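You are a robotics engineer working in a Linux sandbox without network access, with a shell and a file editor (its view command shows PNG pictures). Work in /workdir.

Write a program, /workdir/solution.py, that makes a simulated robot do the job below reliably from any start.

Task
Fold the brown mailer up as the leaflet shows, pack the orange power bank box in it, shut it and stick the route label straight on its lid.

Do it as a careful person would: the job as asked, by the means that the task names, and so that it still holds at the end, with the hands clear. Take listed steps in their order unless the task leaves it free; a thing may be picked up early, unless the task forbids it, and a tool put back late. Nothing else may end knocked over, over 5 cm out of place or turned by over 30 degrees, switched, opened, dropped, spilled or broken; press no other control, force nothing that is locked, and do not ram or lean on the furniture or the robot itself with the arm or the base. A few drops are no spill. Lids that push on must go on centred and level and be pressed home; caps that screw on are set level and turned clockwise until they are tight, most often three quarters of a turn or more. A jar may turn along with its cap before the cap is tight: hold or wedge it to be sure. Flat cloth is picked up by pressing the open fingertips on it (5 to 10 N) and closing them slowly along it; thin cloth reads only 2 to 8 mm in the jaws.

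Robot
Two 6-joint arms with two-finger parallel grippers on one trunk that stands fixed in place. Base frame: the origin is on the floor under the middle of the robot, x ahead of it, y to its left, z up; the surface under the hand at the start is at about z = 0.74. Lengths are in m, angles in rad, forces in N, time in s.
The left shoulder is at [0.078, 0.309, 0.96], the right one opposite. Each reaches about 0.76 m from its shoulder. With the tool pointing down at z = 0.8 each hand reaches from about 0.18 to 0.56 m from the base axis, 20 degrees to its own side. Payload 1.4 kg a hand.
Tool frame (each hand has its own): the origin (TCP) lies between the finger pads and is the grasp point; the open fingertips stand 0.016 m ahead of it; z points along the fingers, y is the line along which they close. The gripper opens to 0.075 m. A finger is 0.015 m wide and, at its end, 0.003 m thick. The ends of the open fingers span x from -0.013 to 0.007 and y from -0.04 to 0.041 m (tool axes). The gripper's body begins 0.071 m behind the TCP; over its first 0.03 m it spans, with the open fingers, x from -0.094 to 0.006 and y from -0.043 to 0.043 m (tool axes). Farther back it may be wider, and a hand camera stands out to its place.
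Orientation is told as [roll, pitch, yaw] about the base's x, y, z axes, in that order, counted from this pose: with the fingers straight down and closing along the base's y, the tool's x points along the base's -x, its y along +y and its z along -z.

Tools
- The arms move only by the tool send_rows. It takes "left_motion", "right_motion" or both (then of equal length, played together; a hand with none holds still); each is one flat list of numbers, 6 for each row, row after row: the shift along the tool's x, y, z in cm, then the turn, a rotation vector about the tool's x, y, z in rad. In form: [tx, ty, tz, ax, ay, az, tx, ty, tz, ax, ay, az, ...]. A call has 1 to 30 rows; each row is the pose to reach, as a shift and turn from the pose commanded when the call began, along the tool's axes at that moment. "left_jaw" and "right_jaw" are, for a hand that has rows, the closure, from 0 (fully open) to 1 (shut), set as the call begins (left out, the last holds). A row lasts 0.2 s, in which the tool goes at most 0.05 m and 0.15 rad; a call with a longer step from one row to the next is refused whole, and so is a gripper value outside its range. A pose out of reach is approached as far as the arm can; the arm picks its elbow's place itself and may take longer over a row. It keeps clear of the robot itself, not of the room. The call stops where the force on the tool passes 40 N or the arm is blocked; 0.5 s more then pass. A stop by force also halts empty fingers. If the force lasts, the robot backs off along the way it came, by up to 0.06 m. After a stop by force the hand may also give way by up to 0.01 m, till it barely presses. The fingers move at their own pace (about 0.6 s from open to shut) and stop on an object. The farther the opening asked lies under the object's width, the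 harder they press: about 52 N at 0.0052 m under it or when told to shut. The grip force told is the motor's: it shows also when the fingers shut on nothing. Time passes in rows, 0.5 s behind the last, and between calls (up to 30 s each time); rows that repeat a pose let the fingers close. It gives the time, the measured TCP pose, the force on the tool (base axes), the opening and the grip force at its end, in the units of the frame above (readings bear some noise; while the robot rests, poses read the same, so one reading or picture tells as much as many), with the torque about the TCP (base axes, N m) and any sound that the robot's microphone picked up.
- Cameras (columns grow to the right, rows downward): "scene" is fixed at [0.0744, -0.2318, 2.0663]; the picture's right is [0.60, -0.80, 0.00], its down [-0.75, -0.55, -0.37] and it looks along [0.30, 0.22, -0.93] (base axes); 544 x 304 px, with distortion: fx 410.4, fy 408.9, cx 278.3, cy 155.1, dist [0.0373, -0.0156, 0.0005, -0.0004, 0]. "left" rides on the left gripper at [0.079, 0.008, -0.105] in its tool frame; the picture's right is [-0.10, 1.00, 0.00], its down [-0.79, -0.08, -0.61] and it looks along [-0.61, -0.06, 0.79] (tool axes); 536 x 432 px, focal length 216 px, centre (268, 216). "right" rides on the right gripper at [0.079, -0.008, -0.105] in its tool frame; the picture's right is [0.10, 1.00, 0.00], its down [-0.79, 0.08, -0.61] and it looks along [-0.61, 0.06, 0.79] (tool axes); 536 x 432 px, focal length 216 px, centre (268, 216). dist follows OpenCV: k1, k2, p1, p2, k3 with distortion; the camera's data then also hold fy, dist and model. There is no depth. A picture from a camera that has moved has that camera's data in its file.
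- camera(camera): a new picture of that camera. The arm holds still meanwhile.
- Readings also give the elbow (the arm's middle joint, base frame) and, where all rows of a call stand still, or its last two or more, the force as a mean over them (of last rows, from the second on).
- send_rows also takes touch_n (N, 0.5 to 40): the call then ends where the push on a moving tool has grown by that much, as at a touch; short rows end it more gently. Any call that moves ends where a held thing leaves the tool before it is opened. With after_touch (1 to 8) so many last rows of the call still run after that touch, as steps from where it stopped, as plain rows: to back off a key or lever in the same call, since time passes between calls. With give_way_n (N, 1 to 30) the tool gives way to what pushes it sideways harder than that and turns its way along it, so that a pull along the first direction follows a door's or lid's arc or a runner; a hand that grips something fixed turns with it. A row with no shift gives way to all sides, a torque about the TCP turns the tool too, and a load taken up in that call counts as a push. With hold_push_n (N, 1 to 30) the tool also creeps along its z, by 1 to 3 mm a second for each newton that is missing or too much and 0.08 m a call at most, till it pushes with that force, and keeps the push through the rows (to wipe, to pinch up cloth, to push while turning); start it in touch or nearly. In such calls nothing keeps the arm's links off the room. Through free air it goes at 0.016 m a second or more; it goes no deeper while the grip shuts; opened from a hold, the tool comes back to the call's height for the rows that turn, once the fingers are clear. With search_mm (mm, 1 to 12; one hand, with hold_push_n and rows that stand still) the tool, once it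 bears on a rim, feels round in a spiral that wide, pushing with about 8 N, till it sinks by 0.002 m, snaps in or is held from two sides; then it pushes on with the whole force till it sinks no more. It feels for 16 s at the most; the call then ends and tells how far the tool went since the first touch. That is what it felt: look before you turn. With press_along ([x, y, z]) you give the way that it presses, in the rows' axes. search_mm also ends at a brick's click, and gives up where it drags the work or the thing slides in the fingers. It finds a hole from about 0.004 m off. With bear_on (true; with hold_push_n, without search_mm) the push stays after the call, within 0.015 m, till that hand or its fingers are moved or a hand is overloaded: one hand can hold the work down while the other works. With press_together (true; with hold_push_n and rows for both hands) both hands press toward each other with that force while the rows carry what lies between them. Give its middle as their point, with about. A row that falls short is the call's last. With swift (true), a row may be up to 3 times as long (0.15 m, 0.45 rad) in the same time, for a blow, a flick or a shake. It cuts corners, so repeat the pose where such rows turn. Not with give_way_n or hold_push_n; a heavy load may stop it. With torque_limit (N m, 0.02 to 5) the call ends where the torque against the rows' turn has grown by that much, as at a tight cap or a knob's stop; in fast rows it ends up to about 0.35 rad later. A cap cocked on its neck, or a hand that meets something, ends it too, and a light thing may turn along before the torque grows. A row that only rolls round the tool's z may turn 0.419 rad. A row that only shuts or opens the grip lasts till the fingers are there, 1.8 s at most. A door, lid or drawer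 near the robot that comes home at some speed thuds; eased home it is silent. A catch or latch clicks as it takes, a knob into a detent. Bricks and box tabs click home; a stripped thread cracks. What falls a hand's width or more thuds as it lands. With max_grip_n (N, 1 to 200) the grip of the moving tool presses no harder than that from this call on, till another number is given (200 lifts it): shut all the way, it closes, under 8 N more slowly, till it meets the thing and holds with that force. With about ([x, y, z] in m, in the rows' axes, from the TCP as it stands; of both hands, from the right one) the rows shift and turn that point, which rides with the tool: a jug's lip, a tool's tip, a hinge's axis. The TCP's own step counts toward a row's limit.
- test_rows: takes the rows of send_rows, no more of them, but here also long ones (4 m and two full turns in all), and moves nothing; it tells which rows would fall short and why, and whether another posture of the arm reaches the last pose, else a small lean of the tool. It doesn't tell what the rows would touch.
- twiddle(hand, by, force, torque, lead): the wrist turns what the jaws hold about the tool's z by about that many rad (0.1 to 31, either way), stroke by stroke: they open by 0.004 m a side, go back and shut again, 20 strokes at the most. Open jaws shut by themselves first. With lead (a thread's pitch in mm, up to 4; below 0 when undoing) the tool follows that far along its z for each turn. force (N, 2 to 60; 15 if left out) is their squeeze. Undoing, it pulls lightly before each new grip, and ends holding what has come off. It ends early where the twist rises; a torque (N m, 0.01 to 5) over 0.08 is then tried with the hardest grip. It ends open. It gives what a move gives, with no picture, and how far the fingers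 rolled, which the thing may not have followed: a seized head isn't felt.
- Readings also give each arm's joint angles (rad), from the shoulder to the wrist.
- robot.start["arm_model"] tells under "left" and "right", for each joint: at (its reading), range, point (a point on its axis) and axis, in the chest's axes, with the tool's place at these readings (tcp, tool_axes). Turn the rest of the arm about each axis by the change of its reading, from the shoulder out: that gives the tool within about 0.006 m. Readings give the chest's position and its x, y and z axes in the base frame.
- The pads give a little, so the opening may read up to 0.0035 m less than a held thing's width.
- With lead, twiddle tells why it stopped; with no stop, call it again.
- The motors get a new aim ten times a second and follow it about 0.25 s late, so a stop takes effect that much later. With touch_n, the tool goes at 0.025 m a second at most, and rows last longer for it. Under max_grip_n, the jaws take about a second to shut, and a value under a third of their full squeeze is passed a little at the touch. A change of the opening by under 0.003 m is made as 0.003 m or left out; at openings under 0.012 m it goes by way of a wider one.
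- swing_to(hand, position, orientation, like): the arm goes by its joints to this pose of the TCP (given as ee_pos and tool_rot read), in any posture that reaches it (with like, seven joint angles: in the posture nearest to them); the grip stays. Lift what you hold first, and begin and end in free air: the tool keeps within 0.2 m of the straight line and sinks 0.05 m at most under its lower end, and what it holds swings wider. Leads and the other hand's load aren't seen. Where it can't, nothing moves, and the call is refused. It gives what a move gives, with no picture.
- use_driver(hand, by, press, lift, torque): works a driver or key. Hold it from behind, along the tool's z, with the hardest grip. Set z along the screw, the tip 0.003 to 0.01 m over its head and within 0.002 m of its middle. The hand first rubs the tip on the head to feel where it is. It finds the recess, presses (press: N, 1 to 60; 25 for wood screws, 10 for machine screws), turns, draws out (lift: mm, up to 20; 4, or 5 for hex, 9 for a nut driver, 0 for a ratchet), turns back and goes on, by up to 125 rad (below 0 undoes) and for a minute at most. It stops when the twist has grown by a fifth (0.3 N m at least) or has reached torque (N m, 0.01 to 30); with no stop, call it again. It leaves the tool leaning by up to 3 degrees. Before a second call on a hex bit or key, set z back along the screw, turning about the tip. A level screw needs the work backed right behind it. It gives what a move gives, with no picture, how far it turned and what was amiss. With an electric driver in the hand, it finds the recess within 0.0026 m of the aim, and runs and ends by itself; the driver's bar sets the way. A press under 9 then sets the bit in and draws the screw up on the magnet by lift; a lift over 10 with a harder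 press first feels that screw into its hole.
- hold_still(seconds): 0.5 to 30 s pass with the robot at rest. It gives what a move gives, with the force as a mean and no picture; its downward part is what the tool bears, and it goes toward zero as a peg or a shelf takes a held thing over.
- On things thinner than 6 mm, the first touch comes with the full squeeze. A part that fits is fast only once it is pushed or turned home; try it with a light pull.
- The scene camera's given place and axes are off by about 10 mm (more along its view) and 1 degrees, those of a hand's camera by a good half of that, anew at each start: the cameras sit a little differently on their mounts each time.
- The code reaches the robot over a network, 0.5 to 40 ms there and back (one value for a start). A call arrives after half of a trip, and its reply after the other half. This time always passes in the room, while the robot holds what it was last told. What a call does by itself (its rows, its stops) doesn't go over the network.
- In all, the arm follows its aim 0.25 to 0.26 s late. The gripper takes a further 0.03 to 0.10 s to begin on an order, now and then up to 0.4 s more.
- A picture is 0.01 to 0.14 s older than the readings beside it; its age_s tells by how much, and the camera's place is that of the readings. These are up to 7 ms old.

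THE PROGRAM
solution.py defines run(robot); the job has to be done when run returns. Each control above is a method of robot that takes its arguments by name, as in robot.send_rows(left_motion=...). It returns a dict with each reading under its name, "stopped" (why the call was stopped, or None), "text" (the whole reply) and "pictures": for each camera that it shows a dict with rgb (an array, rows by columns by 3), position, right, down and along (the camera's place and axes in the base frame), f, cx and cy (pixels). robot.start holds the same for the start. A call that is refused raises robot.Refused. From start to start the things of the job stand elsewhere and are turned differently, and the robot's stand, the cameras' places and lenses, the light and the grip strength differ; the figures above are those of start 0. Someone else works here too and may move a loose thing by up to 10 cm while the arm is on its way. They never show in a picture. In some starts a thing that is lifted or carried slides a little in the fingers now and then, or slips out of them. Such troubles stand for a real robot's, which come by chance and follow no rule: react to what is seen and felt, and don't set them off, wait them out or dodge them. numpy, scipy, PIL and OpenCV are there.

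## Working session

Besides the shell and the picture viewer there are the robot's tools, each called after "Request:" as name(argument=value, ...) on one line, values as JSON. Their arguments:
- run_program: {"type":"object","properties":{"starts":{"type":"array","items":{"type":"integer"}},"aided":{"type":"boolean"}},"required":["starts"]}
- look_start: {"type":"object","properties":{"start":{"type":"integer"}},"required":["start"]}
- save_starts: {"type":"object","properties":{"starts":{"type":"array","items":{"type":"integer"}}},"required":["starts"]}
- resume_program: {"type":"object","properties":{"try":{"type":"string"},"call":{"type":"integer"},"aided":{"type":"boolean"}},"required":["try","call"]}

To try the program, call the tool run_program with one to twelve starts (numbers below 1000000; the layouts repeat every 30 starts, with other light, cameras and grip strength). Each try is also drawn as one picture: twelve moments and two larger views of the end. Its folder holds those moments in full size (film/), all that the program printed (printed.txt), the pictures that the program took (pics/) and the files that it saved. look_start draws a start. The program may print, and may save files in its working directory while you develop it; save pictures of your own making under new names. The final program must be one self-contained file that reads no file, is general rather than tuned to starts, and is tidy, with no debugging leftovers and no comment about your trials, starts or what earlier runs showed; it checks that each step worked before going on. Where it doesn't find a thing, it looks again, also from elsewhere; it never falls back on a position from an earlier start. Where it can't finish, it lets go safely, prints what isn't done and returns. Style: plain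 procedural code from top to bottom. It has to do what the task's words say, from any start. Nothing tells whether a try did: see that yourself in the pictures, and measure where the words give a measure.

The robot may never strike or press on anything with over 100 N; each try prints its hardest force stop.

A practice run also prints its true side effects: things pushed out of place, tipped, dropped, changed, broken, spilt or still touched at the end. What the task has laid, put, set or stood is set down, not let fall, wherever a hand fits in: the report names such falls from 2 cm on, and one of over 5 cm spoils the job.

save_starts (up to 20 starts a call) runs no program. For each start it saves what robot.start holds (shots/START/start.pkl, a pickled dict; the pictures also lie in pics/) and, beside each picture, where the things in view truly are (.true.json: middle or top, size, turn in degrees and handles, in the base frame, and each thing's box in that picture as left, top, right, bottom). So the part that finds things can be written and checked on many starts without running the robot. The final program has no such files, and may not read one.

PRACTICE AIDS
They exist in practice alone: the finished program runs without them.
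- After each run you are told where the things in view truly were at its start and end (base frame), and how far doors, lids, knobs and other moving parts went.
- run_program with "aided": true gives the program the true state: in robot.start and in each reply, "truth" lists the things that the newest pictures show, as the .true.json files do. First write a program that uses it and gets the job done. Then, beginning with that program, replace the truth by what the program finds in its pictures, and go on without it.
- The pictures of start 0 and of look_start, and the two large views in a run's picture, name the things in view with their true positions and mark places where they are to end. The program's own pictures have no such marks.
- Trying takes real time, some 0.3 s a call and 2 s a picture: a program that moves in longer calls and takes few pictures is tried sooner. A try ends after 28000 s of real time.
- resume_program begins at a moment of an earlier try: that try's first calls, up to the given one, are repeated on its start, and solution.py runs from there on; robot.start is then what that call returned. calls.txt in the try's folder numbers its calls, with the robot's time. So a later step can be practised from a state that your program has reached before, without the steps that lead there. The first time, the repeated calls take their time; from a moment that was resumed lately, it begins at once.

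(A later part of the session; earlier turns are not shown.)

```bash
cd /workdir; cat src/h_*.py src/i_*.py
```

```text
# ---------------------------------------------------------------- taking hold of the mailer

WALL = 59.7
GRIPS = dict(along=[-28, 28], side=[1, -1])     # beside the front wall's notch, with the camera to either end


def ray(degrees):
    return cos(degrees) * X + sin(degrees) * Z


def across(degrees, side, lean):
    """In a crease's frame: the fingers close across the crease and point at it from an angle, leaning along it."""
    return pointing(sin(lean) * Y - cos(lean) * ray(degrees), side * Y)


def front_way(m, along, side, lean, angle=90, height=36, press=0):
    """Gripping the front wall, with the wall at an angle."""
    grip = way(along * Y + height * ray(angle), across(angle, side, lean), push=-press * Z)
    return placed(crease_frame(m, 'front'), [grip])[0]


def anchor_way(m, along, side, lean, tilt, gap, behind, height=1.5, press=0, pull=0, toward_outer=0):
    """Astride the front crease, with the inner fingertip on the base, `behind` the crease."""
    R, thickness = across(90 + tilt, side, lean), 1.25 * (1 + np.sign(tilt))
    shift = side * toward_outer * gap * Y
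    p = along * Y - (behind + thickness) * X + height * Z + rotated(R, shift)
    tip = TIP - side * (gap / 2 + thickness) * Y + shift
    return placed(crease_frame(m, 'front'), [way(p, R, tip, -pull * X - press * Z)])[0]


def landing_ways(m, k, tilt, press):
    return [anchor_way(m, **k, tilt=tilt, gap=OPEN, behind=11.8, height=height, press=force, toward_outer=share)
            for height, force, share in ((35 + 0.6 * m.folds['front'], 0, 0), (6, 0, 0), (-3, 0, 0), (1.5, press, 0.2 * (tilt < 0)))]


def land(hand, k, tilt, press):
    """Set the open fingers down astride the front wall, the inner one pinning the base."""
    ways = approach(hand, lambda m: landing_ways(m, k, tilt, press), OPEN)
    move({hand: ways[:2]}, 60)
    settle(hand, 0.7)
    move({hand: ways[2:]}, 30)


def gather(hand, k):
    """Grip the front wall where it stands low: the outer finger closes under it step by step and stands it up."""
    land(hand, k, 0, 12)
    for gap, behind in ((WALL + 1, 9), (WALL - 5, 7), (WALL - 12, 5), (WALL - 22, 4), (18, 4)):
        move({hand: [anchor_way(S.mailer, **k, tilt=0, gap=gap + 1, behind=behind, press=12, pull=3)]})
        set_jaws(hand, gap, 200)
        if S.arm[hand].squeeze > 24:
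            raise Failed('the front wall jams between the fingers')
    move({hand: [front_way(S.mailer, **k, height=3)]}, 40)
    grasp(hand, 25, 1, 6)
    S.mailer = folded(S.mailer, {'front': 90})


def seize_ways(m, along, side, lean):
    angle = max(m.folds['front'], 66)
    grip = way(along * Y + 36 * ray(m.folds['front']), across(angle, side, lean))
    return placed(crease_frame(m, 'front'), [shifted(grip, 42 * ray(angle)), grip])


def seize(hand, k):
    """Grip the front wall where it stands high."""
    move({hand: approach(hand, lambda m: seize_ways(m, **k), 45)}, 60)
    grasp(hand, 25, 1, 6)


def side_way(m, mark, lean=35, height=24, press=0):
    """Gripping a side wall that is rolled in."""
    grip = way(SIGN[mark] * 84.8 * X + height * Z, pointing(sin(lean) * Y - cos(lean) * Z, -Y), push=-press * Z)
    return placed(m.box, [grip])[0]


def seize_side(hand, mark):
    move({hand: approach(hand, lambda m: [side_way(m, mark, height=80), side_way(m, mark)], 36)}, 60)
    grasp(hand, 25, 4, 14)


# ---------------------------------------------------------------- moving the mailer

def table_room(m, boxes):
    """How far the mailer, at some poses, keeps from the things and the robot, and its base from the table's edges."""
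    free = (GRID[..., 0] > 125).astype(np.uint8)
    for T, half in obstacles():
        corners = apply(T, np.array(list(itertools.product((-1, 1), repeat=3))) * half)
        cv2.fillConvexPoly(free, cv2.convexHull(((corners - GRID[0, 0])[:, 1::-1] / 4).round().astype(np.int32)), 0)
    distance = 4 * (cv2.distanceTransform(free, cv2.DIST_L2, 5) - cv2.distanceTransform(1 - free, cv2.DIST_L2, 5))
    poses = np.array(list(moved(m, np.eye(4)).poses.values()))[EDGE_OWNERS[::5]]
    points = rotated(poses[:, :3, :3], EDGE_POINTS[::5]) + poses[:, :3, 3]
    cells = np.clip((apply(boxes, points) - GRID[0, 0])[..., :2] / 4, 0, np.array(free.shape) - 1).round().astype(int)
    return np.minimum(distance[cells[..., 0], cells[..., 1]].min(-1), within_table(boxes[..., :3, 3]) - 35)


def station(m, liked, planners):
    """A place for the mailer at which all of some plans leave room: where it is, or else near a liked place."""
    offsets = np.array(list(itertools.product(range(-80, 121, 20), range(-80, 201, 20), range(-30, 31, 10))))
    boxes = on_table(*(liked + offsets).T)
    spare = table_room(m, boxes)
    cost = np.linalg.norm(offsets / [50, 70, 25], axis=1) + np.exp((25 - spare) / 10)
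    trials, here = [], abs(wrap(yaw_of(m.box) - liked[2])) < 38
    for _ in range(12):
        box = m.box if here and not trials else boxes[cost.argmin()]
        bonus = (box is m.box) * (13 if S.last_step in (carry_by_front, carry_by_side) else 7)
        room = table_room(m, box) + bonus
        for planner in list(planners):
            if room > max([worst for worst, _ in trials], default=-1e3):
                room = min(room, planner(moved(m, box)).room + bonus)
                planners = [planner] + [other for other in planners if other is not planner]
        trials.append((room, box))
        if room > 14 - 1.2 * len(trials):
            break
        apart = np.c_[boxes[:, :2, 3] - box[:2, 3], wrap(liked[2] + offsets[:, 2] - yaw_of(box))] / [45, 45, 18]
        cost += 2.5 * np.exp(-(apart ** 2).sum(1))
    return max(trials, key=lambda trial: trial[0])[1]


def carry_leg(m, goal, grips):
    """Plan the mailer's way over the table; give the grip to begin with and the poses to take it through.

    Each grip is a hand, how much it is shunned, and a waypoint each for taking hold and for carrying. The way may change grips.
    """
    xs, ys = (m.box[i, 3] + np.arange(-700, 701, 25) for i in range(2))
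    xs, ys = xs[(xs > min(240, m.box[0, 3]) - 30) & (xs < 690)], ys[(ys > -260) & (ys < 450)]
    places = np.stack(np.meshgrid(xs, ys, yaw_of(m.box) + np.arange(0, 360, 12), indexing='ij'), -1)
    boxes = on_table(*np.moveaxis(places, -1, 0))
    spare = table_room(m, boxes)
    spare[[0, -1]] = spare[:, [0, -1]] = -1e3
    usable = spare > min(-10, table_room(m, m.box) - 10)
    taking, toll = np.full((2, len(grips) + 1) + spare.shape, np.inf)
    for i, (hand, shunned, *ways) in enumerate(grips):
        for costs, w in zip((taking, toll), ways):
            T = boxes[usable] @ (inverse(m.box) @ pose_of(w))
            q = posture(hand, T)
            body = apply(T, [(0, 0, -20), (-60, 0, -80), (60, 0, -105), (-44, 0, -170)]), np.full(4, 45)
            room = np.minimum.reduce([150 * joint_margin(q), 50 * np.nan_to_num(q[:, 2] - 0.55), gap_to_trunk(body) - 12])
            costs[i][usable] = np.where(room > 0, 1 + shunned + 6 * np.exp(-room / 8) + np.exp((25 - spare[usable]) / 8), np.inf)
    index, taking = np.arange(toll.size).reshape(toll.shape), np.maximum(taking, toll)
    links = [(np.roll(index, step, (1, 2, 3)), np.linalg.norm(step)) for step in itertools.product((-1, 0, 1), repeat=3)]
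    valid, hub = np.isfinite(taking), np.broadcast_to(index[-1], toll.shape)
    first = np.concatenate([index[np.isfinite(toll)]] * len(links) + [index[valid], hub[valid]])
    second = np.concatenate([to[np.isfinite(toll)] for to, _ in links] + [hub[valid], index[valid]])
    costs = np.concatenate([toll[np.isfinite(toll)] * length for _, length in links] + [taking[valid] * 15] * 2)
    begin, end = (np.linalg.norm(np.c_[places[..., :2].reshape(-1, 2) - T[:2, 3], 2 * wrap(
        places[..., 2].ravel() - yaw_of(T))], axis=1) for T in (m.box, goal))
    total, before = dijkstra(csr_matrix((costs, (first, second)), (toll.size,) * 2), indices=index[-1].flat[begin.argmin()],
                             return_predecessors=True)
    route = [index[-1].flat[(total[index[-1].ravel()] + 3 * end ** 1.5).argmin()]]
    while before[route[0]] >= 0:
        route.insert(0, before[route[0]])
    layers, cells = np.divmod(route, spare.size)
    if len(route) < 3:
        if not valid.reshape(len(toll), -1)[:, cells[0]].any():
            raise Failed('the mailer cannot be carried from here')
        return taking.reshape(len(toll), -1)[:, cells[0]].argmin(), m.box[None]
    count = (layers[1:] != layers[1]).argmax()
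    path = places.reshape(-1, 3)[cells[1:count + 1]]
    if count == len(route) - 2 and end[cells[-1]] < 45:
        path = np.vstack([path[:max(1, count - 1)], [*goal[:2, 3], yaw_of(goal)]])
    path[:, 2] = np.unwrap(path[:, 2], period=360)
    path[1:-1] = (path[:-2] + path[1:-1] + path[2:]) / 3
    return layers[1], on_table(*path.T)


def carry(hand, grip, boxes, press=1):
    """Slide the mailer, a little lifted where it is gripped, through some poses."""
    local = placed(inverse(S.mailer.box), [grip])
    ways = [placed(pose(4 * Z) @ box, local)[0] for box in boxes]
    make_room(hand, ways)
    S.mailer = moved(S.mailer, boxes[-1])
    move({hand: ways + [way(ways[-1].p - 4 * Z, ways[-1].R, push=-press * Z)]}, 110)


def carry_by_front(goal):
    """Carry the mailer by its front wall, as far toward a goal as one grip will do."""
    low = S.mailer.folds['front'] < 58
    choices = [(hand, dict(along=along, side=side, lean=lean)) for hand in HANDS
               for along, side, lean in itertools.product(*GRIPS.values(), (-28, -14, 0, 14, 28))]
    whims = np.random.default_rng(S.failures).random(len(choices)) * min(S.failures, 1)
    grips = [(hand, abs(k['lean']) / 50 + whim, (landing_ways(S.mailer, k, 0, 0) if low else seize_ways(S.mailer, **k))[0],
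              front_way(S.mailer, **k, height=3 if low else 36)) for (hand, k), whim in zip(choices, whims)]
    chosen, boxes = carry_leg(S.mailer, goal, grips)
    hand, k = choices[chosen]
    (gather if low else seize)(hand, k)
    rest = max(S.mailer.folds['front'] * (not low), 48)
    carry(hand, front_way(S.mailer, **k, height=3 if low else 36), boxes)
    if low:
        wait(max(1, 7 - len(boxes) / 3))
        set_jaws(hand, OPEN, 200)
        S.arm[hand].busy = False
        aside = shifted(way_now(hand), 14 * crease_frame(S.mailer, 'front')[:3, 0] + 2 * Z)
        move({hand: [aside, shifted(aside, 70 * Z)]}, 80)
    else:
        let_go(hand, 45)
    observe({'front': (rest, 8)}, 12, [hand])


def shove_ways(m, edge, distance, rise, bearing, roll):
    """A shut fingertip on the table pushes one of the flat blank's edges; also gives where that leaves the blank."""
    point, inward = (part[np.ravel(edge)].reshape(np.shape(edge)[:-1] + (3,)) for part in (EDGE_POINTS * [1, 1, 0], -EDGE_NORMALS))
    R = pointing(cos(rise) * (cos(bearing) * X + sin(bearing) * Y) - sin(rise) * Z, -X, roll)
    ways = placed(m.box, [way(point + ahead * inward + height * Z, np.eye(3), push=-press * Z) for ahead, height, press in
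                          ((-14, 40, 0), (-14, 0, 0), (-14, 0, 3), (distance, 0, 3), (distance - 10, 0, 1), (distance - 10, 40, 0))])
    centre = np.array([0, 55, 0])
    lever = np.cross(point - centre, inward)[..., 2:]
    slide = distance / (1 + (lever / 125) ** 2)
    R_slid = spin(Z, (slide * lever / 125 ** 2)[..., 0])
    return [way(w.p, R, push=w.push) for w in ways], m.box @ pose(centre + slide * inward - R_slid @ centre, R_slid)


def shove_blank():
    """Push the flat blank to where its front wall can be pinched."""
    beside = np.round(EDGE_POINTS[:, None, :2] + EDGE_NORMALS[:, None, :2] * np.array([[3], [12], [26]]) + 279.5).astype(int)
    edges = np.flatnonzero((cv2.dilate(PLAN, np.ones((3, 3)))[tuple(np.clip(beside, 0, 559).T[::-1])] < 0).all(0))

    def plan(hand, pincher):
        def rooms(along, side, lean, **k):
            ways, box = shove_ways(S.mailer, **k)
            after = np.min(np.broadcast_arrays(*pinch_rooms(moved(S.mailer, box), pincher, along=along, side=side, lean=lean)), 0)
            hopeless = np.linalg.norm(apply(box, CREASE['front'])[:, :2] - [380, 50], axis=1) * (after < -100)
            return [3 * ease(hand, ways), 3 * within_table(ways[0].p), 3 * table_room(S.mailer, box), after - 8 - hopeless / 5]
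        return search(rooms, 20, edge=list(edges), distance=(15, 40, 100), rise=(55, 85, 90), bearing=(-70, 0, 70),
                      roll=(-120, 0, 120), **GRIPS, lean=(-25, 0, 25))

    hand, best = max(((hand, plan(hand, pincher)) for hand in HANDS for pincher in HANDS), key=lambda choice: choice[1].merit)
    k = {name: value for name, value in best.options.items() if name not in ('along', 'side', 'lean')}
    move({hand: approach(hand, lambda m: shove_ways(m, **k)[0], 0)}, 50)
    S.mailer = moved(S.mailer, shove_ways(S.mailer, **k)[1])
    observe(shift=20)


# ---------------------------------------------------------------- the front wall
# A crease springs back by a quarter of its angle and some 17 degrees, even if held for ten seconds: so all are overfolded.

def pinch_rooms(m, hand, **k):
    ways = [anchor_way(m, **k, tilt=tilt, gap=70, behind=10, press=17) for tilt in (0, 32)]
    return [ease(hand, ways, 70) - 0.3 * np.abs(k['lean'][:, 0]), within_table(ways[0].p) - 5]


def plan_pinch(m, hand):
    return search(lambda **k: pinch_rooms(m, hand, **k), **GRIPS, lean=(-35, 0, 35))


def pinch_front():
    """Raise the front wall a little off the table: the outer finger grips its edge and rolls it up about the inner."""
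    hand, plan = best_hand(plan_pinch, S.mailer)
    k, rest = agreed(plan), S.mailer.folds['front']
    tilt, gap = np.clip(rest - 8, -2.3, 0), WALL + 6.3
    land(hand, k, tilt, 17)

    def pinching(rolled, press=17, **more):
        return anchor_way(S.mailer, **k, tilt=tilt + rolled, gap=gap - rolled / 15, behind=7.8, press=press, **more)

    move({hand: [pinching(0, toward_outer=0.2 * (tilt < 0))] * 2}, jaws={hand: WALL + 2.3}, max_grip_n=200)
    move({hand: [pinching(rolled) for rolled in (4, 10, 18, 25, 32)]}, 40)
    wait(5)
    move({hand: [pinching(32, 4), anchor_way(S.mailer, **k, tilt=tilt + 32, gap=OPEN, behind=7.8, height=55)]}, jaws={hand: OPEN})
    observe({'front': (rest + 8, 8)}, 3, [hand])


def overfold_ways(m, along, side, lean):
    return [front_way(m, along, side, lean, angle, press=2) for angle in np.linspace(90, 142, 5)]


def plan_overfold(m, hand):
    return search(lambda **k: [ease(hand, seize_ways(m, **k) + overfold_ways(m, **k), 20)], **GRIPS, lean=(-35, 0, 35))


def fold_front():
    hand, plan = best_hand(plan_overfold, S.mailer)
    k = agreed(plan)
    make_room(hand, overfold_ways(S.mailer, **k))
    seize(hand, k)
    move({hand: overfold_ways(S.mailer, **k)}, 60)
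    wait(9)
    move({hand: [front_way(S.mailer, **k, angle=angle, press=1) for angle in np.linspace(142, 87, 5)]}, 60)
    let_go(hand)
    observe({'front': (84, 6)}, 4, [hand])


# ---------------------------------------------------------------- the back wall
# The mailer lies with its lid to the left. The left hand pushes the wall up while the right holds the base down.

def tilt_ways(m, **k):
    """Turning the front wall outward lifts the back of the blank off the table."""
    return [front_way(m, **k, angle=angle, press=1) for angle in (65, 46, 27, 45, 62)]


def straddle_ways(m, **k):
    return [anchor_way(m, **k, tilt=tilt, gap=OPEN, behind=25, height=height, press=press)
            for tilt, height, press in ((-10, 22, 0), (3, -3, 0), (3, 1.5, 12))]


def prop_ways(m, along, side, lean):
    """The shut fingers lean in over the front wall and pin the base, out of the lid's way."""
    return placed(crease_frame(m, 'front'), [
        way(along * Y - behind * X + height * Z, across(angle, side, lean), push=-press * Z) for behind, height, angle, press in
        ((18, 85, 68, 0), (28, 40, 64, 0), (31, 5, 56, 0), (31, -2, 56, 0), (31, 3, 56, 12))])


def creep_ways(m, along, side, lean_out, lean):
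    """In under the lid, to just behind the back wall."""
    return placed(crease_frame(m, 'back'), [
        way(out * X - along * Y + height * Z, across(angle, side, mix(lean_out, lean, share))) for out, height, angle, share in
        ((245, 55, 32, 0), (195, 42, 22, 0), (130, 38, 15, 0.5), (31, 38, 10, 1))])


def plough_ways(m, angles, along, side, lean, **_):
    return placed(crease_frame(m, 'back'), [
        way(47 * ray(angle) + 4.5 * ray(angle - 90) - along * Y, across(10 + 0.42 * (angle - 60), side, lean),
            push=ray(angle + 90) * (angle - 50) / 17) for angle in angles])


def plan_tilt(m):
    return search(lambda **k: [ease('right', seize_ways(m, **k) + tilt_ways(m, **k), 5), ease('right', straddle_ways(m, **k), OPEN),
                               within_table(straddle_ways(m, **k)[-1].p) - 10], **GRIPS, lean=(-30, 0, 30))


def plan_prop(m):
    return search(lambda **k: [ease('right', prop_ways(m, **k)), within_table(prop_ways(m, **k)[-1].p) - 10],
                  **GRIPS, lean=(-30, 0, 30))


def plan_plough(m, along):
    return search(lambda **k: [ease('left', creep_ways(m, along, **k) + plough_ways(m, (70, 110, 154), along, **k))],
                  side=[1, -1], lean_out=(-35, 0, 35), lean=(-30, 0, 30))


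def raise_back():
    """Get the left fingertip behind the back wall, and bend the wall up far enough to stay clear of the table."""
    holder = agreed(plan_tilt(S.mailer))
    k = dict(agreed(plan_plough(S.mailer, holder['along'])), along=holder['along'])
    reach('left', creep_ways(S.mailer, **k), 0)
    seize('right', holder)
    move({'right': tilt_ways(S.mailer, **holder)[:3]}, 40)
    move({'left': creep_ways(S.mailer, **k)}, 80)
    move({'right': tilt_ways(S.mailer, **holder)[3:]}, 40)
    set_jaws('right', OPEN, 200)
    move({'right': straddle_ways(S.mailer, **holder)}, 30)
    S.mailer, S.arm['left'].busy = moved(S.mailer, S.mailer.box @ pose(-12 * Y)), True
    observe({'back': (40, 10), 'lid': (0, 8), 'front': (70, 8)}, 10)
    drive({'left': plough_ways(S.mailer, (60, 80, 100), **k)}, 15)
    wait(7)
    move({'left': plough_ways(S.mailer, (80, 60), **k) + creep_ways(S.mailer, **k)[:1:-1]}, 80)
    move({'right': [shifted(way_now('right')), shifted(way_now('right'), 85 * Z)]})
    S.arm['left'].busy = S.arm['right'].busy = False
    observe({'back': (50, 8), 'lid': (0, 6), 'front': (72, 6)}, 4, ['right'])


def fold_back():
    holder = agreed(plan_prop(S.mailer))
    k = dict(agreed(plan_plough(S.mailer, holder['along'])), along=holder['along'])
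    reach('left', creep_ways(S.mailer, **k)[2:], 0)
    props = approach('right', lambda m: prop_ways(m, **holder), 0)
    move({'right': props}, 50)
    move({'left': creep_ways(S.mailer, **k)[3:] + plough_ways(S.mailer, [70], **k)}, 70)
    drive({'left': plough_ways(S.mailer, (84, 98, 113, 128, 142, 150), **k)}, 27)
    for _ in range(5):
        drive({'left': plough_ways(S.mailer, [154], **k)}, 42)
        wait(2)
    ways = plough_ways(S.mailer, (142, 128, 113, 98, 84), **k)
    move({'left': ways[:3] + [shifted(ways[3]), shifted(ways[4]), shifted(ways[4], 20 * Z, 50)]}, 70)
    move({'right': [props[2], shifted(props[2], back=50), props[0]]})
    observe({'back': (90, 8), 'lid': (-20, 10), 'front': (68, 7), 'back ear+': (-35, 15), 'back ear-': (-35, 15)}, 4, HANDS)


def station_for_walls():
    planners = [plan_prop, lambda m: plan_plough(m, plan_prop(m).options['along'])]
    if S.mailer.folds['back'] < 35:
        planners += [plan_tilt, lambda m: best_hand(plan_overfold, folded(m, {'front': 50}))[1]]
    return station(folded(S.mailer, {'front': 80}), np.array([410, 60, 0]), planners)


def work_on_walls():
    folds = S.mailer.folds
    if folds['front'] < 23 or folds['front'] < 30 and S.failed_step == carry_by_front:
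        awkward = folds['front'] < 3 and best_hand(plan_pinch, S.mailer)[1].room < 8
        return attempt(shove_blank if awkward else pinch_front)
    goal = station_for_walls()
    if folds['front'] < 38 or goal is not S.mailer.box:
        return attempt(carry_by_front, goal)
    if folds['front'] < (74 if folds['back'] < 35 else 58):
        return attempt(fold_front)
    attempt(raise_back if folds['back'] < 35 else fold_back)
```

```bash
cd /workdir; cat src/j_*.py src/k_*.py src/n_*.py
```

```text
# ---------------------------------------------------------------- the ears and the side walls
# The mailer lies with its front to the robot. Each hand folds the side nearer to it while the other holds the mailer.

WORKER = {'-': 'left', '+': 'right'}
FRONT_HOLD = dict(along=50, side=1, lean=-30)


def hold_way(m, mark, lifted=False):
    """The hand that holds the mailer while a side is folded; lifted, it lets a fingertip in under that side's flap."""
    if mark == '-':
        lift = moved(m, pose(32 * Z) @ m.box)
        return front_way(lift, **FRONT_HOLD, angle=76) if lifted else front_way(m, **FRONT_HOLD, press=4)
    tilt = pose(-90 * X) @ pose([0, 0, 0], turn(Y, -9)) @ pose(90 * X)
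    return side_way(moved(m, m.box @ tilt), '-', press=1) if lifted else side_way(m, '-', press=4)


def holder_balls(m, mark):
    return balls_at(OTHER[WORKER[mark]], hold_way(m, mark), 6)


def plan_hold(m, mark):
    ways = [shifted(hold_way(m, mark), 50 * Z), hold_way(m, mark), hold_way(m, mark, True)]
    return SimpleNamespace(room=ease(OTHER[WORKER[mark]], ways, 30)[0])


def hold(mark):
    holder = OTHER[WORKER[mark]]
    if S.arm[holder].busy:
        return
    if mark == '-':
        seize(holder, FRONT_HOLD)
        S.mailer = folded(S.mailer, {'front': 90})
    else:
        seize_side(holder, '-')
    move({holder: [hold_way(S.mailer, mark)]}, 40)


def ear_ways(m, name, rise_out, rise, lean, roll_out, roll):
    """A shut fingertip sweeps an ear round, from where it stands to well past square."""
    wall, out, begin = name[:-5], SIGN[name[-1]] * X, min(m.folds[name], 30)
    root = apply(m.poses[wall], CREASE[name] - 12 * OUTWARD[wall])

    def toward(angle):
        return m.poses[wall][:3, :3] @ (cos(angle) * out + sin(angle) * Z)

    def axes(share):
        height = mix(rise_out, rise, share)
        fingers = tan(lean * share) * OUTWARD[wall] - cos(height) * out - sin(height) * Z
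        return m.box[:3, :3] @ pointing(fingers, Z, mix(roll_out, roll, share))

    return [way(root + far * toward(begin) + behind * toward(begin - 90) + up * Z, axes(0))
            for far, behind, up in ((75, 18, 40), (37, 14, 0))] + [
        way(root + 33 * toward(angle) + 6 * toward(angle - 90), axes(np.clip((angle - 30) / 100, 0, 1)),
            push=toward(angle + 90) * angle / 70) for angle in [(begin + 40) / 2, *np.linspace(40, 153, 6)]]


def plan_ear(m, name):
    mark, blocks = name[-1], blocks_of(m, 'lid', 'wing', 'tuck', 'back')
    return search(lambda **k: [ease(WORKER[mark], ear_ways(m, name, **k), 0, blocks, holder_balls(m, mark)) + 5], 14,
                  rise_out=(42, 52, 65), rise=(40, 55, 70), lean=(-10, 0, 40), roll_out=(-110, 0, 110), roll=(-110, 0, 110))


def fold_ear(name):
    mark, hand = name[-1], WORKER[name[-1]]
    hold(mark)
    k = agreed(plan_ear(S.mailer, name))
    ways = approach(hand, lambda m: ear_ways(m, name, **k), 0)
    move({hand: ways[:5]}, 70)
    drive({hand: ways[5:] + ways[-1:]}, 10)
    wait(8)
    move({hand: [ways[7], ways[6], shifted(ways[5]), shifted(ways[5], 45 * SIGN[mark] * S.mailer.box[:3, 0] + 20 * Z)]}, 70)
    observe({name: (80, 30), 'back': (S.mailer.folds['back'] - 5, 7), 'lid': (S.mailer.folds['lid'], 4)}, 3, [hand])


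def nudge_ways(m, rise, lean, roll):
    """A shut fingertip reaches in behind the back wall and stands it upright."""
    R = m.box[:3, :3] @ pointing(cos(rise) * X - sin(rise) * Z - tan(lean) * Y, -Y, roll)
    return [way(apply(crease_frame(m, 'back'), along * Y + 44 * ray(angle) + behind * ray(angle - 90)), R,
                push=-push * m.box[:3, 1]) for along, angle, behind, push in
            ((125, m.folds['back'], 22, 0), (68, m.folds['back'], 18, 0), (68, 92, 5, 3))]


def plan_nudge(m):
    def rooms(**k):
        ways = nudge_ways(m, **k)
        return [ease('left', ways[:2], 0, blocks_of(m)) + 8, ease('left', ways[2:], 0, blocks_of(folded(m, {'back': 92}))) + 8]
    return search(rooms, rise=(8, 20, 50), lean=(-5, 10, 35), roll=(-110, 0, 110))


def nudge_back():
    hold('-')
    ways = reach('left', nudge_ways(S.mailer, **agreed(plan_nudge(S.mailer))), 0)
    move({'left': ways[1:]}, 50)
    wait(2)
    move({'left': ways[1::-1]}, 60)
    observe({'back': (90, 4), 'lid': (S.mailer.folds['lid'], 4)})


def roll_ways(m, mark, rise, lean_out, lean):
    """A fingertip gets under a side flap and curls it up; then the fingers open and take the outer wall between them."""
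    side = -SIGN[mark]

    def at(p, angle, share, gap=0, push=(0, 0, 0)):
        return way(p, across(angle, side, -side * mix(lean_out, lean, share)),
                   TIP + side * (gap / 2 + 1.3) * (gap > 0) * Y, push)

    under = [at(59 * ray(a) + 6.8 * ray(a + b / 2) + 33 * ray(a + b) + 4 * ray(a + b - 90), 36, share, 0, ray(a + b + 90) * a / 60)
             for a, b, share in ((15, 5, 0), (30, 15, 0.1), (45, 25, 0.3), (58, 38, 0.5))]
    astride = [at(height * ray(a) + 3 * ray(a - 90), angle, share, 40, push) for a, height, angle, share, push in (
        (62, 52, 35, 0.6, -X), (80, 48, 48, 0.8, -X), (88, 47, 65, 1, -X - Z), (89, 42, 86, 1, -3 * Z))]
    return placed(crease_frame(m, 'outer' + mark), [at([144, 0, 35], rise, 0), at([138, 0, 4], rise, 0), at([102, 0, 2], 40, 0)]
                  + under + astride)


def fork_way(m, mark, lean, height, gap, press=0):
    """Astride a side wall, the outer finger against it."""
    side = -SIGN[mark]
    fork = way(2 * X + height * Z, across(90, side, -side * lean), TIP + side * gap / 2 * Y, -press * Z)
    return placed(crease_frame(m, 'outer' + mark), [fork])[0]


def plan_roll(m, mark):
    def rooms(**k):
        ways, around = roll_ways(m, mark, **k), (blocks_of(m, 'lid', 'wing', 'tuck'), holder_balls(m, mark))
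        return [ease(WORKER[mark], ways[:7], 0, *around) + 4,
                ease(WORKER[mark], ways[7:] + [fork_way(m, mark, k['lean'], 28, 28)], 30, *around) + 5,
                ease(WORKER[mark], [fork_way(m, mark, k['lean'], 14, 10, 12)], 10) + 8]
    return search(rooms, 5, rise=(40, 40, 65), lean_out=(-20, 0, 35), lean=(28, 35, 40))


def roll_side(mark):
    """Stand the outer wall up and roll the inner wall in over the ears, till its tab clicks into the slot."""
    hand, holder = WORKER[mark], OTHER[WORKER[mark]]
    hold(mark)
    k = agreed(plan_roll(S.mailer, mark))
    ways, lean = reach(hand, roll_ways(S.mailer, mark, **k), 0), k['lean']
    move({hand: ways[1:2]}, 60)
    settle(hand)
    move({holder: [hold_way(S.mailer, mark, True)]}, 50)
    move({hand: ways[2:3]}, 60)
    move({holder: [shifted(hold_way(S.mailer, mark), 4 * Z), hold_way(S.mailer, mark)]}, 50)
    observe({'outer' + mark: (S.mailer.folds['outer' + mark] + 4, 4), 'inner' + mark: (S.mailer.folds['inner' + mark], 4)}, 4)
    ways, clicks = roll_ways(S.mailer, mark, **k), S.clicks
    move({hand: ways[3:7]}, 60)
    move({hand: ways[7:8]}, 60, {hand: 40}, max_grip_n=200)
    move({hand: ways[8:]}, 50)
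    move({hand: [fork_way(S.mailer, mark, lean, 28, 28, 3)]}, 30, {hand: 28})
    drive({hand: [fork_way(S.mailer, mark, lean, 16, 24, 2)] * 2}, 10)
    move({hand: [fork_way(S.mailer, mark, lean, 16, 10)] * 3}, 30, {hand: 0}, insist=True, max_grip_n=22)
    wait(1)
    move({hand: [fork_way(S.mailer, mark, lean, 14, 10, 12), fork_way(S.mailer, mark, lean, 16, 10)]}, 30)
    let_go(hand, 26, 65)
    S.locked[mark] = S.clicks > clicks
    doubt = 3 if S.locked[mark] else 20
    observe({'outer' + mark: (90, doubt), 'top' + mark: (81, doubt), 'inner' + mark: (98, doubt)}, 3, [] if S.locked[mark] else [hand])


def top_ways(m, mark, rise, lean, side):
    R = pointing(tan(lean) * Y - SIGN[mark] * cos(rise) * X - sin(rise) * Z, side * X)
    return placed(m.box, [way([SIGN[mark] * 84.5, -8, height], R, push=-press * Z) for height, press in ((90, 0), (61, 0), (62, 12))])


def press_side(mark):
    """Press on top of a side wall whose tab sits in the slot but has not clicked."""
    hand, clicks = WORKER[mark], S.clicks
    k = agreed(search(lambda **k: [ease(hand, top_ways(S.mailer, mark, **k), 30, blocks_of(S.mailer), balls_now(OTHER[hand]))],
                      rise=(70, 90, 100), lean=(-5, 0, 15), side=[1, -1]))
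    ways = approach(hand, lambda m: top_ways(m, mark, **k), 30)
    move({hand: ways}, 40)
    wait(1)
    move({hand: ways[1::-1]})
    S.locked[mark] = S.clicks > clicks


def station_for_side(mark):
    m = folded(S.mailer, {'front': 90})
    eared = {'front ear' + mark: 90, 'back ear' + mark: 90}
    planners = [lambda m: plan_hold(m, mark), lambda m: plan_roll(folded(m, eared), mark)]
    planners += [functools.partial(plan_ear, name=name) for name in eared if m.folds[name] < 65]
    if mark == '-':
        planners.append(lambda m: plan_nudge(folded(m, {**eared, 'back': 80})))
    return station(m, np.array([410, 20, -85] if mark == '-' else [410, 120, -92]), planners)


def carry_by_side(goal):
    hold('+')
    here = np.array([*S.mailer.box[:2, 3], yaw_of(S.mailer.box)])
    there = np.array([*goal[:2, 3], here[2] + wrap(yaw_of(goal) - here[2])])
    carry('left', hold_way(S.mailer, '+'), on_table(*np.linspace(here, there, 5).T), 4)
    observe(shift=6)


def work_on_side(mark):
    folds = S.mailer.folds
    if not S.arm[OTHER[WORKER[mark]]].busy:
        goal = station_for_side(mark)
        if goal is not S.mailer.box:
            return attempt(carry_by_front if mark == '-' else carry_by_side, goal)
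    if folds['outer' + mark] > 80 and folds['top' + mark] + folds['inner' + mark] > 165 and S.last_step != press_side:
        return attempt(press_side, mark)
    for name in ('front ear' + mark, 'back ear' + mark):
        if folds[name] < 65:
            return attempt(fold_ear, name)
    if mark == '-' and folds['back'] < 88 and S.last_step != nudge_back:
        return attempt(nudge_back)
    attempt(roll_side, mark)


# ---------------------------------------------------------------- the power bank box

def bank_way(T, side, lean, up=0):
    return placed(T, [way((up - 4) * Z, pointing(sin(lean) * X - cos(lean) * Z, side * X))])[0]


def take_bank(hand, k):
    """Grip the power bank box by its long sides, after a last look at it; give the pose that it had."""
    T = S.things['bank'][0]
    reach(hand, [bank_way(T, **k, up=65)], OPEN)
    del S.things['bank']
    seen = find_bank(look(hand), T)
    if seen is None or np.linalg.norm(difference(seen, T)[:3]) > 18:
        raise Failed('the power bank box is not where it was')
    move({hand: [bank_way(seen, **k, up=40), bank_way(seen, **k)]}, 60)
    grasp(hand, 15, 44, 54)
    S.arm[hand].load = np.c_[apply(inverse(pose_of(bank_way(seen, **k))) @ seen, np.outer([-35, 0, 35], X)), [27] * 3]
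    S.bank_taken = (k, seen)
    return seen


def set_bank_down(hand, k, T):
    if not 44 < S.arm[hand].gap < 54:
        raise Failed('the power bank box has slipped out')
    move({hand: [bank_way(T, **k, up=6)]}, 60)
    move({hand: [bank_way(T, **k, up=-3)]}, 25)
    set_jaws(hand, 62, 200)
    S.arm[hand].busy, S.arm[hand].load = False, NO_LOAD
    move({hand: [bank_way(T, **k, up=85)]}, 80)
    return find_bank(look(hand), T)


def put_bank_back(hand):
    k, T = S.bank_taken
    reach(hand, [bank_way(T, **k, up=45)], None)
    set_bank_down(hand, k, T)


def bank_is_clear():
    """Whether the power bank box lies well to the left of where the mailer will be folded, and in easy reach."""
    T = S.things['bank'][0]
    return apply(T, BANK * [(1, 1, 0), (1, -1, 0), (-1, 1, 0), (-1, -1, 0)])[:, 1].min() > 450 and 410 < T[0, 3] < 540


def room_at_bank(hand, T, side, lean):
    return ease(hand, [bank_way(T, side, lean, up) for up in (3, 65)], OPEN, at='bank')


def park_bank():
    here = S.things['bank'][0]
    others = [block for name, block in S.things.items() if name != 'bank'] + blocks_of(S.mailer)

    def place(x, y, turned):
        return pose(x * X + y * Y + (TABLE + 15) * Z, pointing(Z, here[:3, 0], turned))

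    def plan(m, hand):
        def rooms(side, lean, **where):
            there = place(**where)
            ends = apply(there, np.outer([-30, 0, 30], X))
            return [room_at_bank(hand, T, side, lean) for T in (here, there)] + [
                within_table(ends).min(1) - 25, gap_to_blocks((ends, np.full(3, 40)), others), ends[..., 1].min(1) - 495]
        return search(rooms, 16, side=[1, -1], lean=(-45, 0, 45), x=(435, 470, 515), y=(500, 550, 640), turned=(-120, 0, 120))

    hand, best = best_hand(plan, S.mailer)
    k = agreed(best)
    there = place(k.pop('x'), k.pop('y'), k.pop('turned'))
    here = take_bank(hand, k)
    move({hand: [bank_way(T, **k, up=22) for T in (here, there)]}, 120)
    seen = set_bank_down(hand, k, there)
    S.things['bank'] = (find(find_bank, 'the power bank box') if seen is None else seen, BANK)


def in_mailer(m, turned):
    return m.box @ pose(18 * Z, pointing(Z, X, turned))


def plan_packing(m, hand):
    here, walls = S.things['bank'][0], blocks_of(m, 'lid', 'wing', 'tuck', 'outer', 'top', 'inner')
    return search(lambda turned, **k: [
        room_at_bank(hand, here, **k),
        ease(hand, [bank_way(in_mailer(m, turned), **k, up=up) for up in (0, 40, 80)], 55, walls)],
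        side=[1, -1], turned=[0, 180], lean=(-35, 0, 35))


def pack_bank():
    hand, plan = best_hand(plan_packing, S.mailer)
    k = agreed(plan)
    turned = k.pop('turned')
    park(OTHER[hand])
    here = take_bank(hand, k)
    move({hand: [bank_way(here, **k, up=45)]}, 80)
    ways = approach(hand, lambda m: [bank_way(in_mailer(m, turned), **k, up=78)], None)
    move({hand: ways})
    there = in_mailer(S.mailer, turned)
    seen = set_bank_down(hand, k, there)
    if seen is None:
        raise Failed('the power bank box is not to be seen in the mailer')
    S.packed = True
    observe()


# ---------------------------------------------------------------- the job

def measure_up():
    for _ in range(3):
        try:
            return calibrate()
        except Failed as reason:
            print('Measuring up went wrong:', reason)
    raise Failed('the arms could not be calibrated')


def until(done, work, most, what, creases=()):
    """Work on one stage of the job, a step at a time, till it is seen to be done."""
    S.creases, S.last_step, S.failed_step = creases, None, None
    for _ in range(most):
        if done():
            return
        work()
    if not done():
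        raise Failed(what)


def do_job():
    until(bank_is_clear, lambda: attempt(park_bank), 5, 'the power bank box is in the way')
    until(lambda: S.mailer.folds['back'] > 86, work_on_walls, 22, 'the front and back walls are not up', ['front', 'back', 'lid'])
    for mark in '-+':
        creases = ['front', 'back'] + [kind + mark for kind in ('front ear', 'back ear', 'outer', 'top', 'inner')]
        until(lambda: S.locked[mark], lambda: work_on_side(mark), 16, 'a side wall is not rolled in', creases)
        if S.arm['right'].busy:
            attempt(let_go, 'right', 30, 55)
    until(lambda: S.mailer.folds['lid'] > 80, work_on_lid, 16, 'the mailer is not packed and shut', ['lid', 'tuck', 'wing+', 'wing-'])
    until(lambda: S.labelled, lambda: attempt(stick_label), 3, 'the label is not on the lid')
    until(lambda: S.rubbed, lambda: attempt(rub_label), 2, 'the label is not rubbed down')


def run(robot):
    wake_up(robot)
    S.locked, S.packed, S.labelled, S.rubbed = {'-': False, '+': False}, False, False, False
    try:
        measure_up()
        do_job()
        print('Done.')
    except Failed as reason:
        print('Not done:', reason)
    for hand in HANDS:
        back_off(hand)
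        try:
            park(hand)
        except Failed as reason:
            print('While parking:', reason)
```

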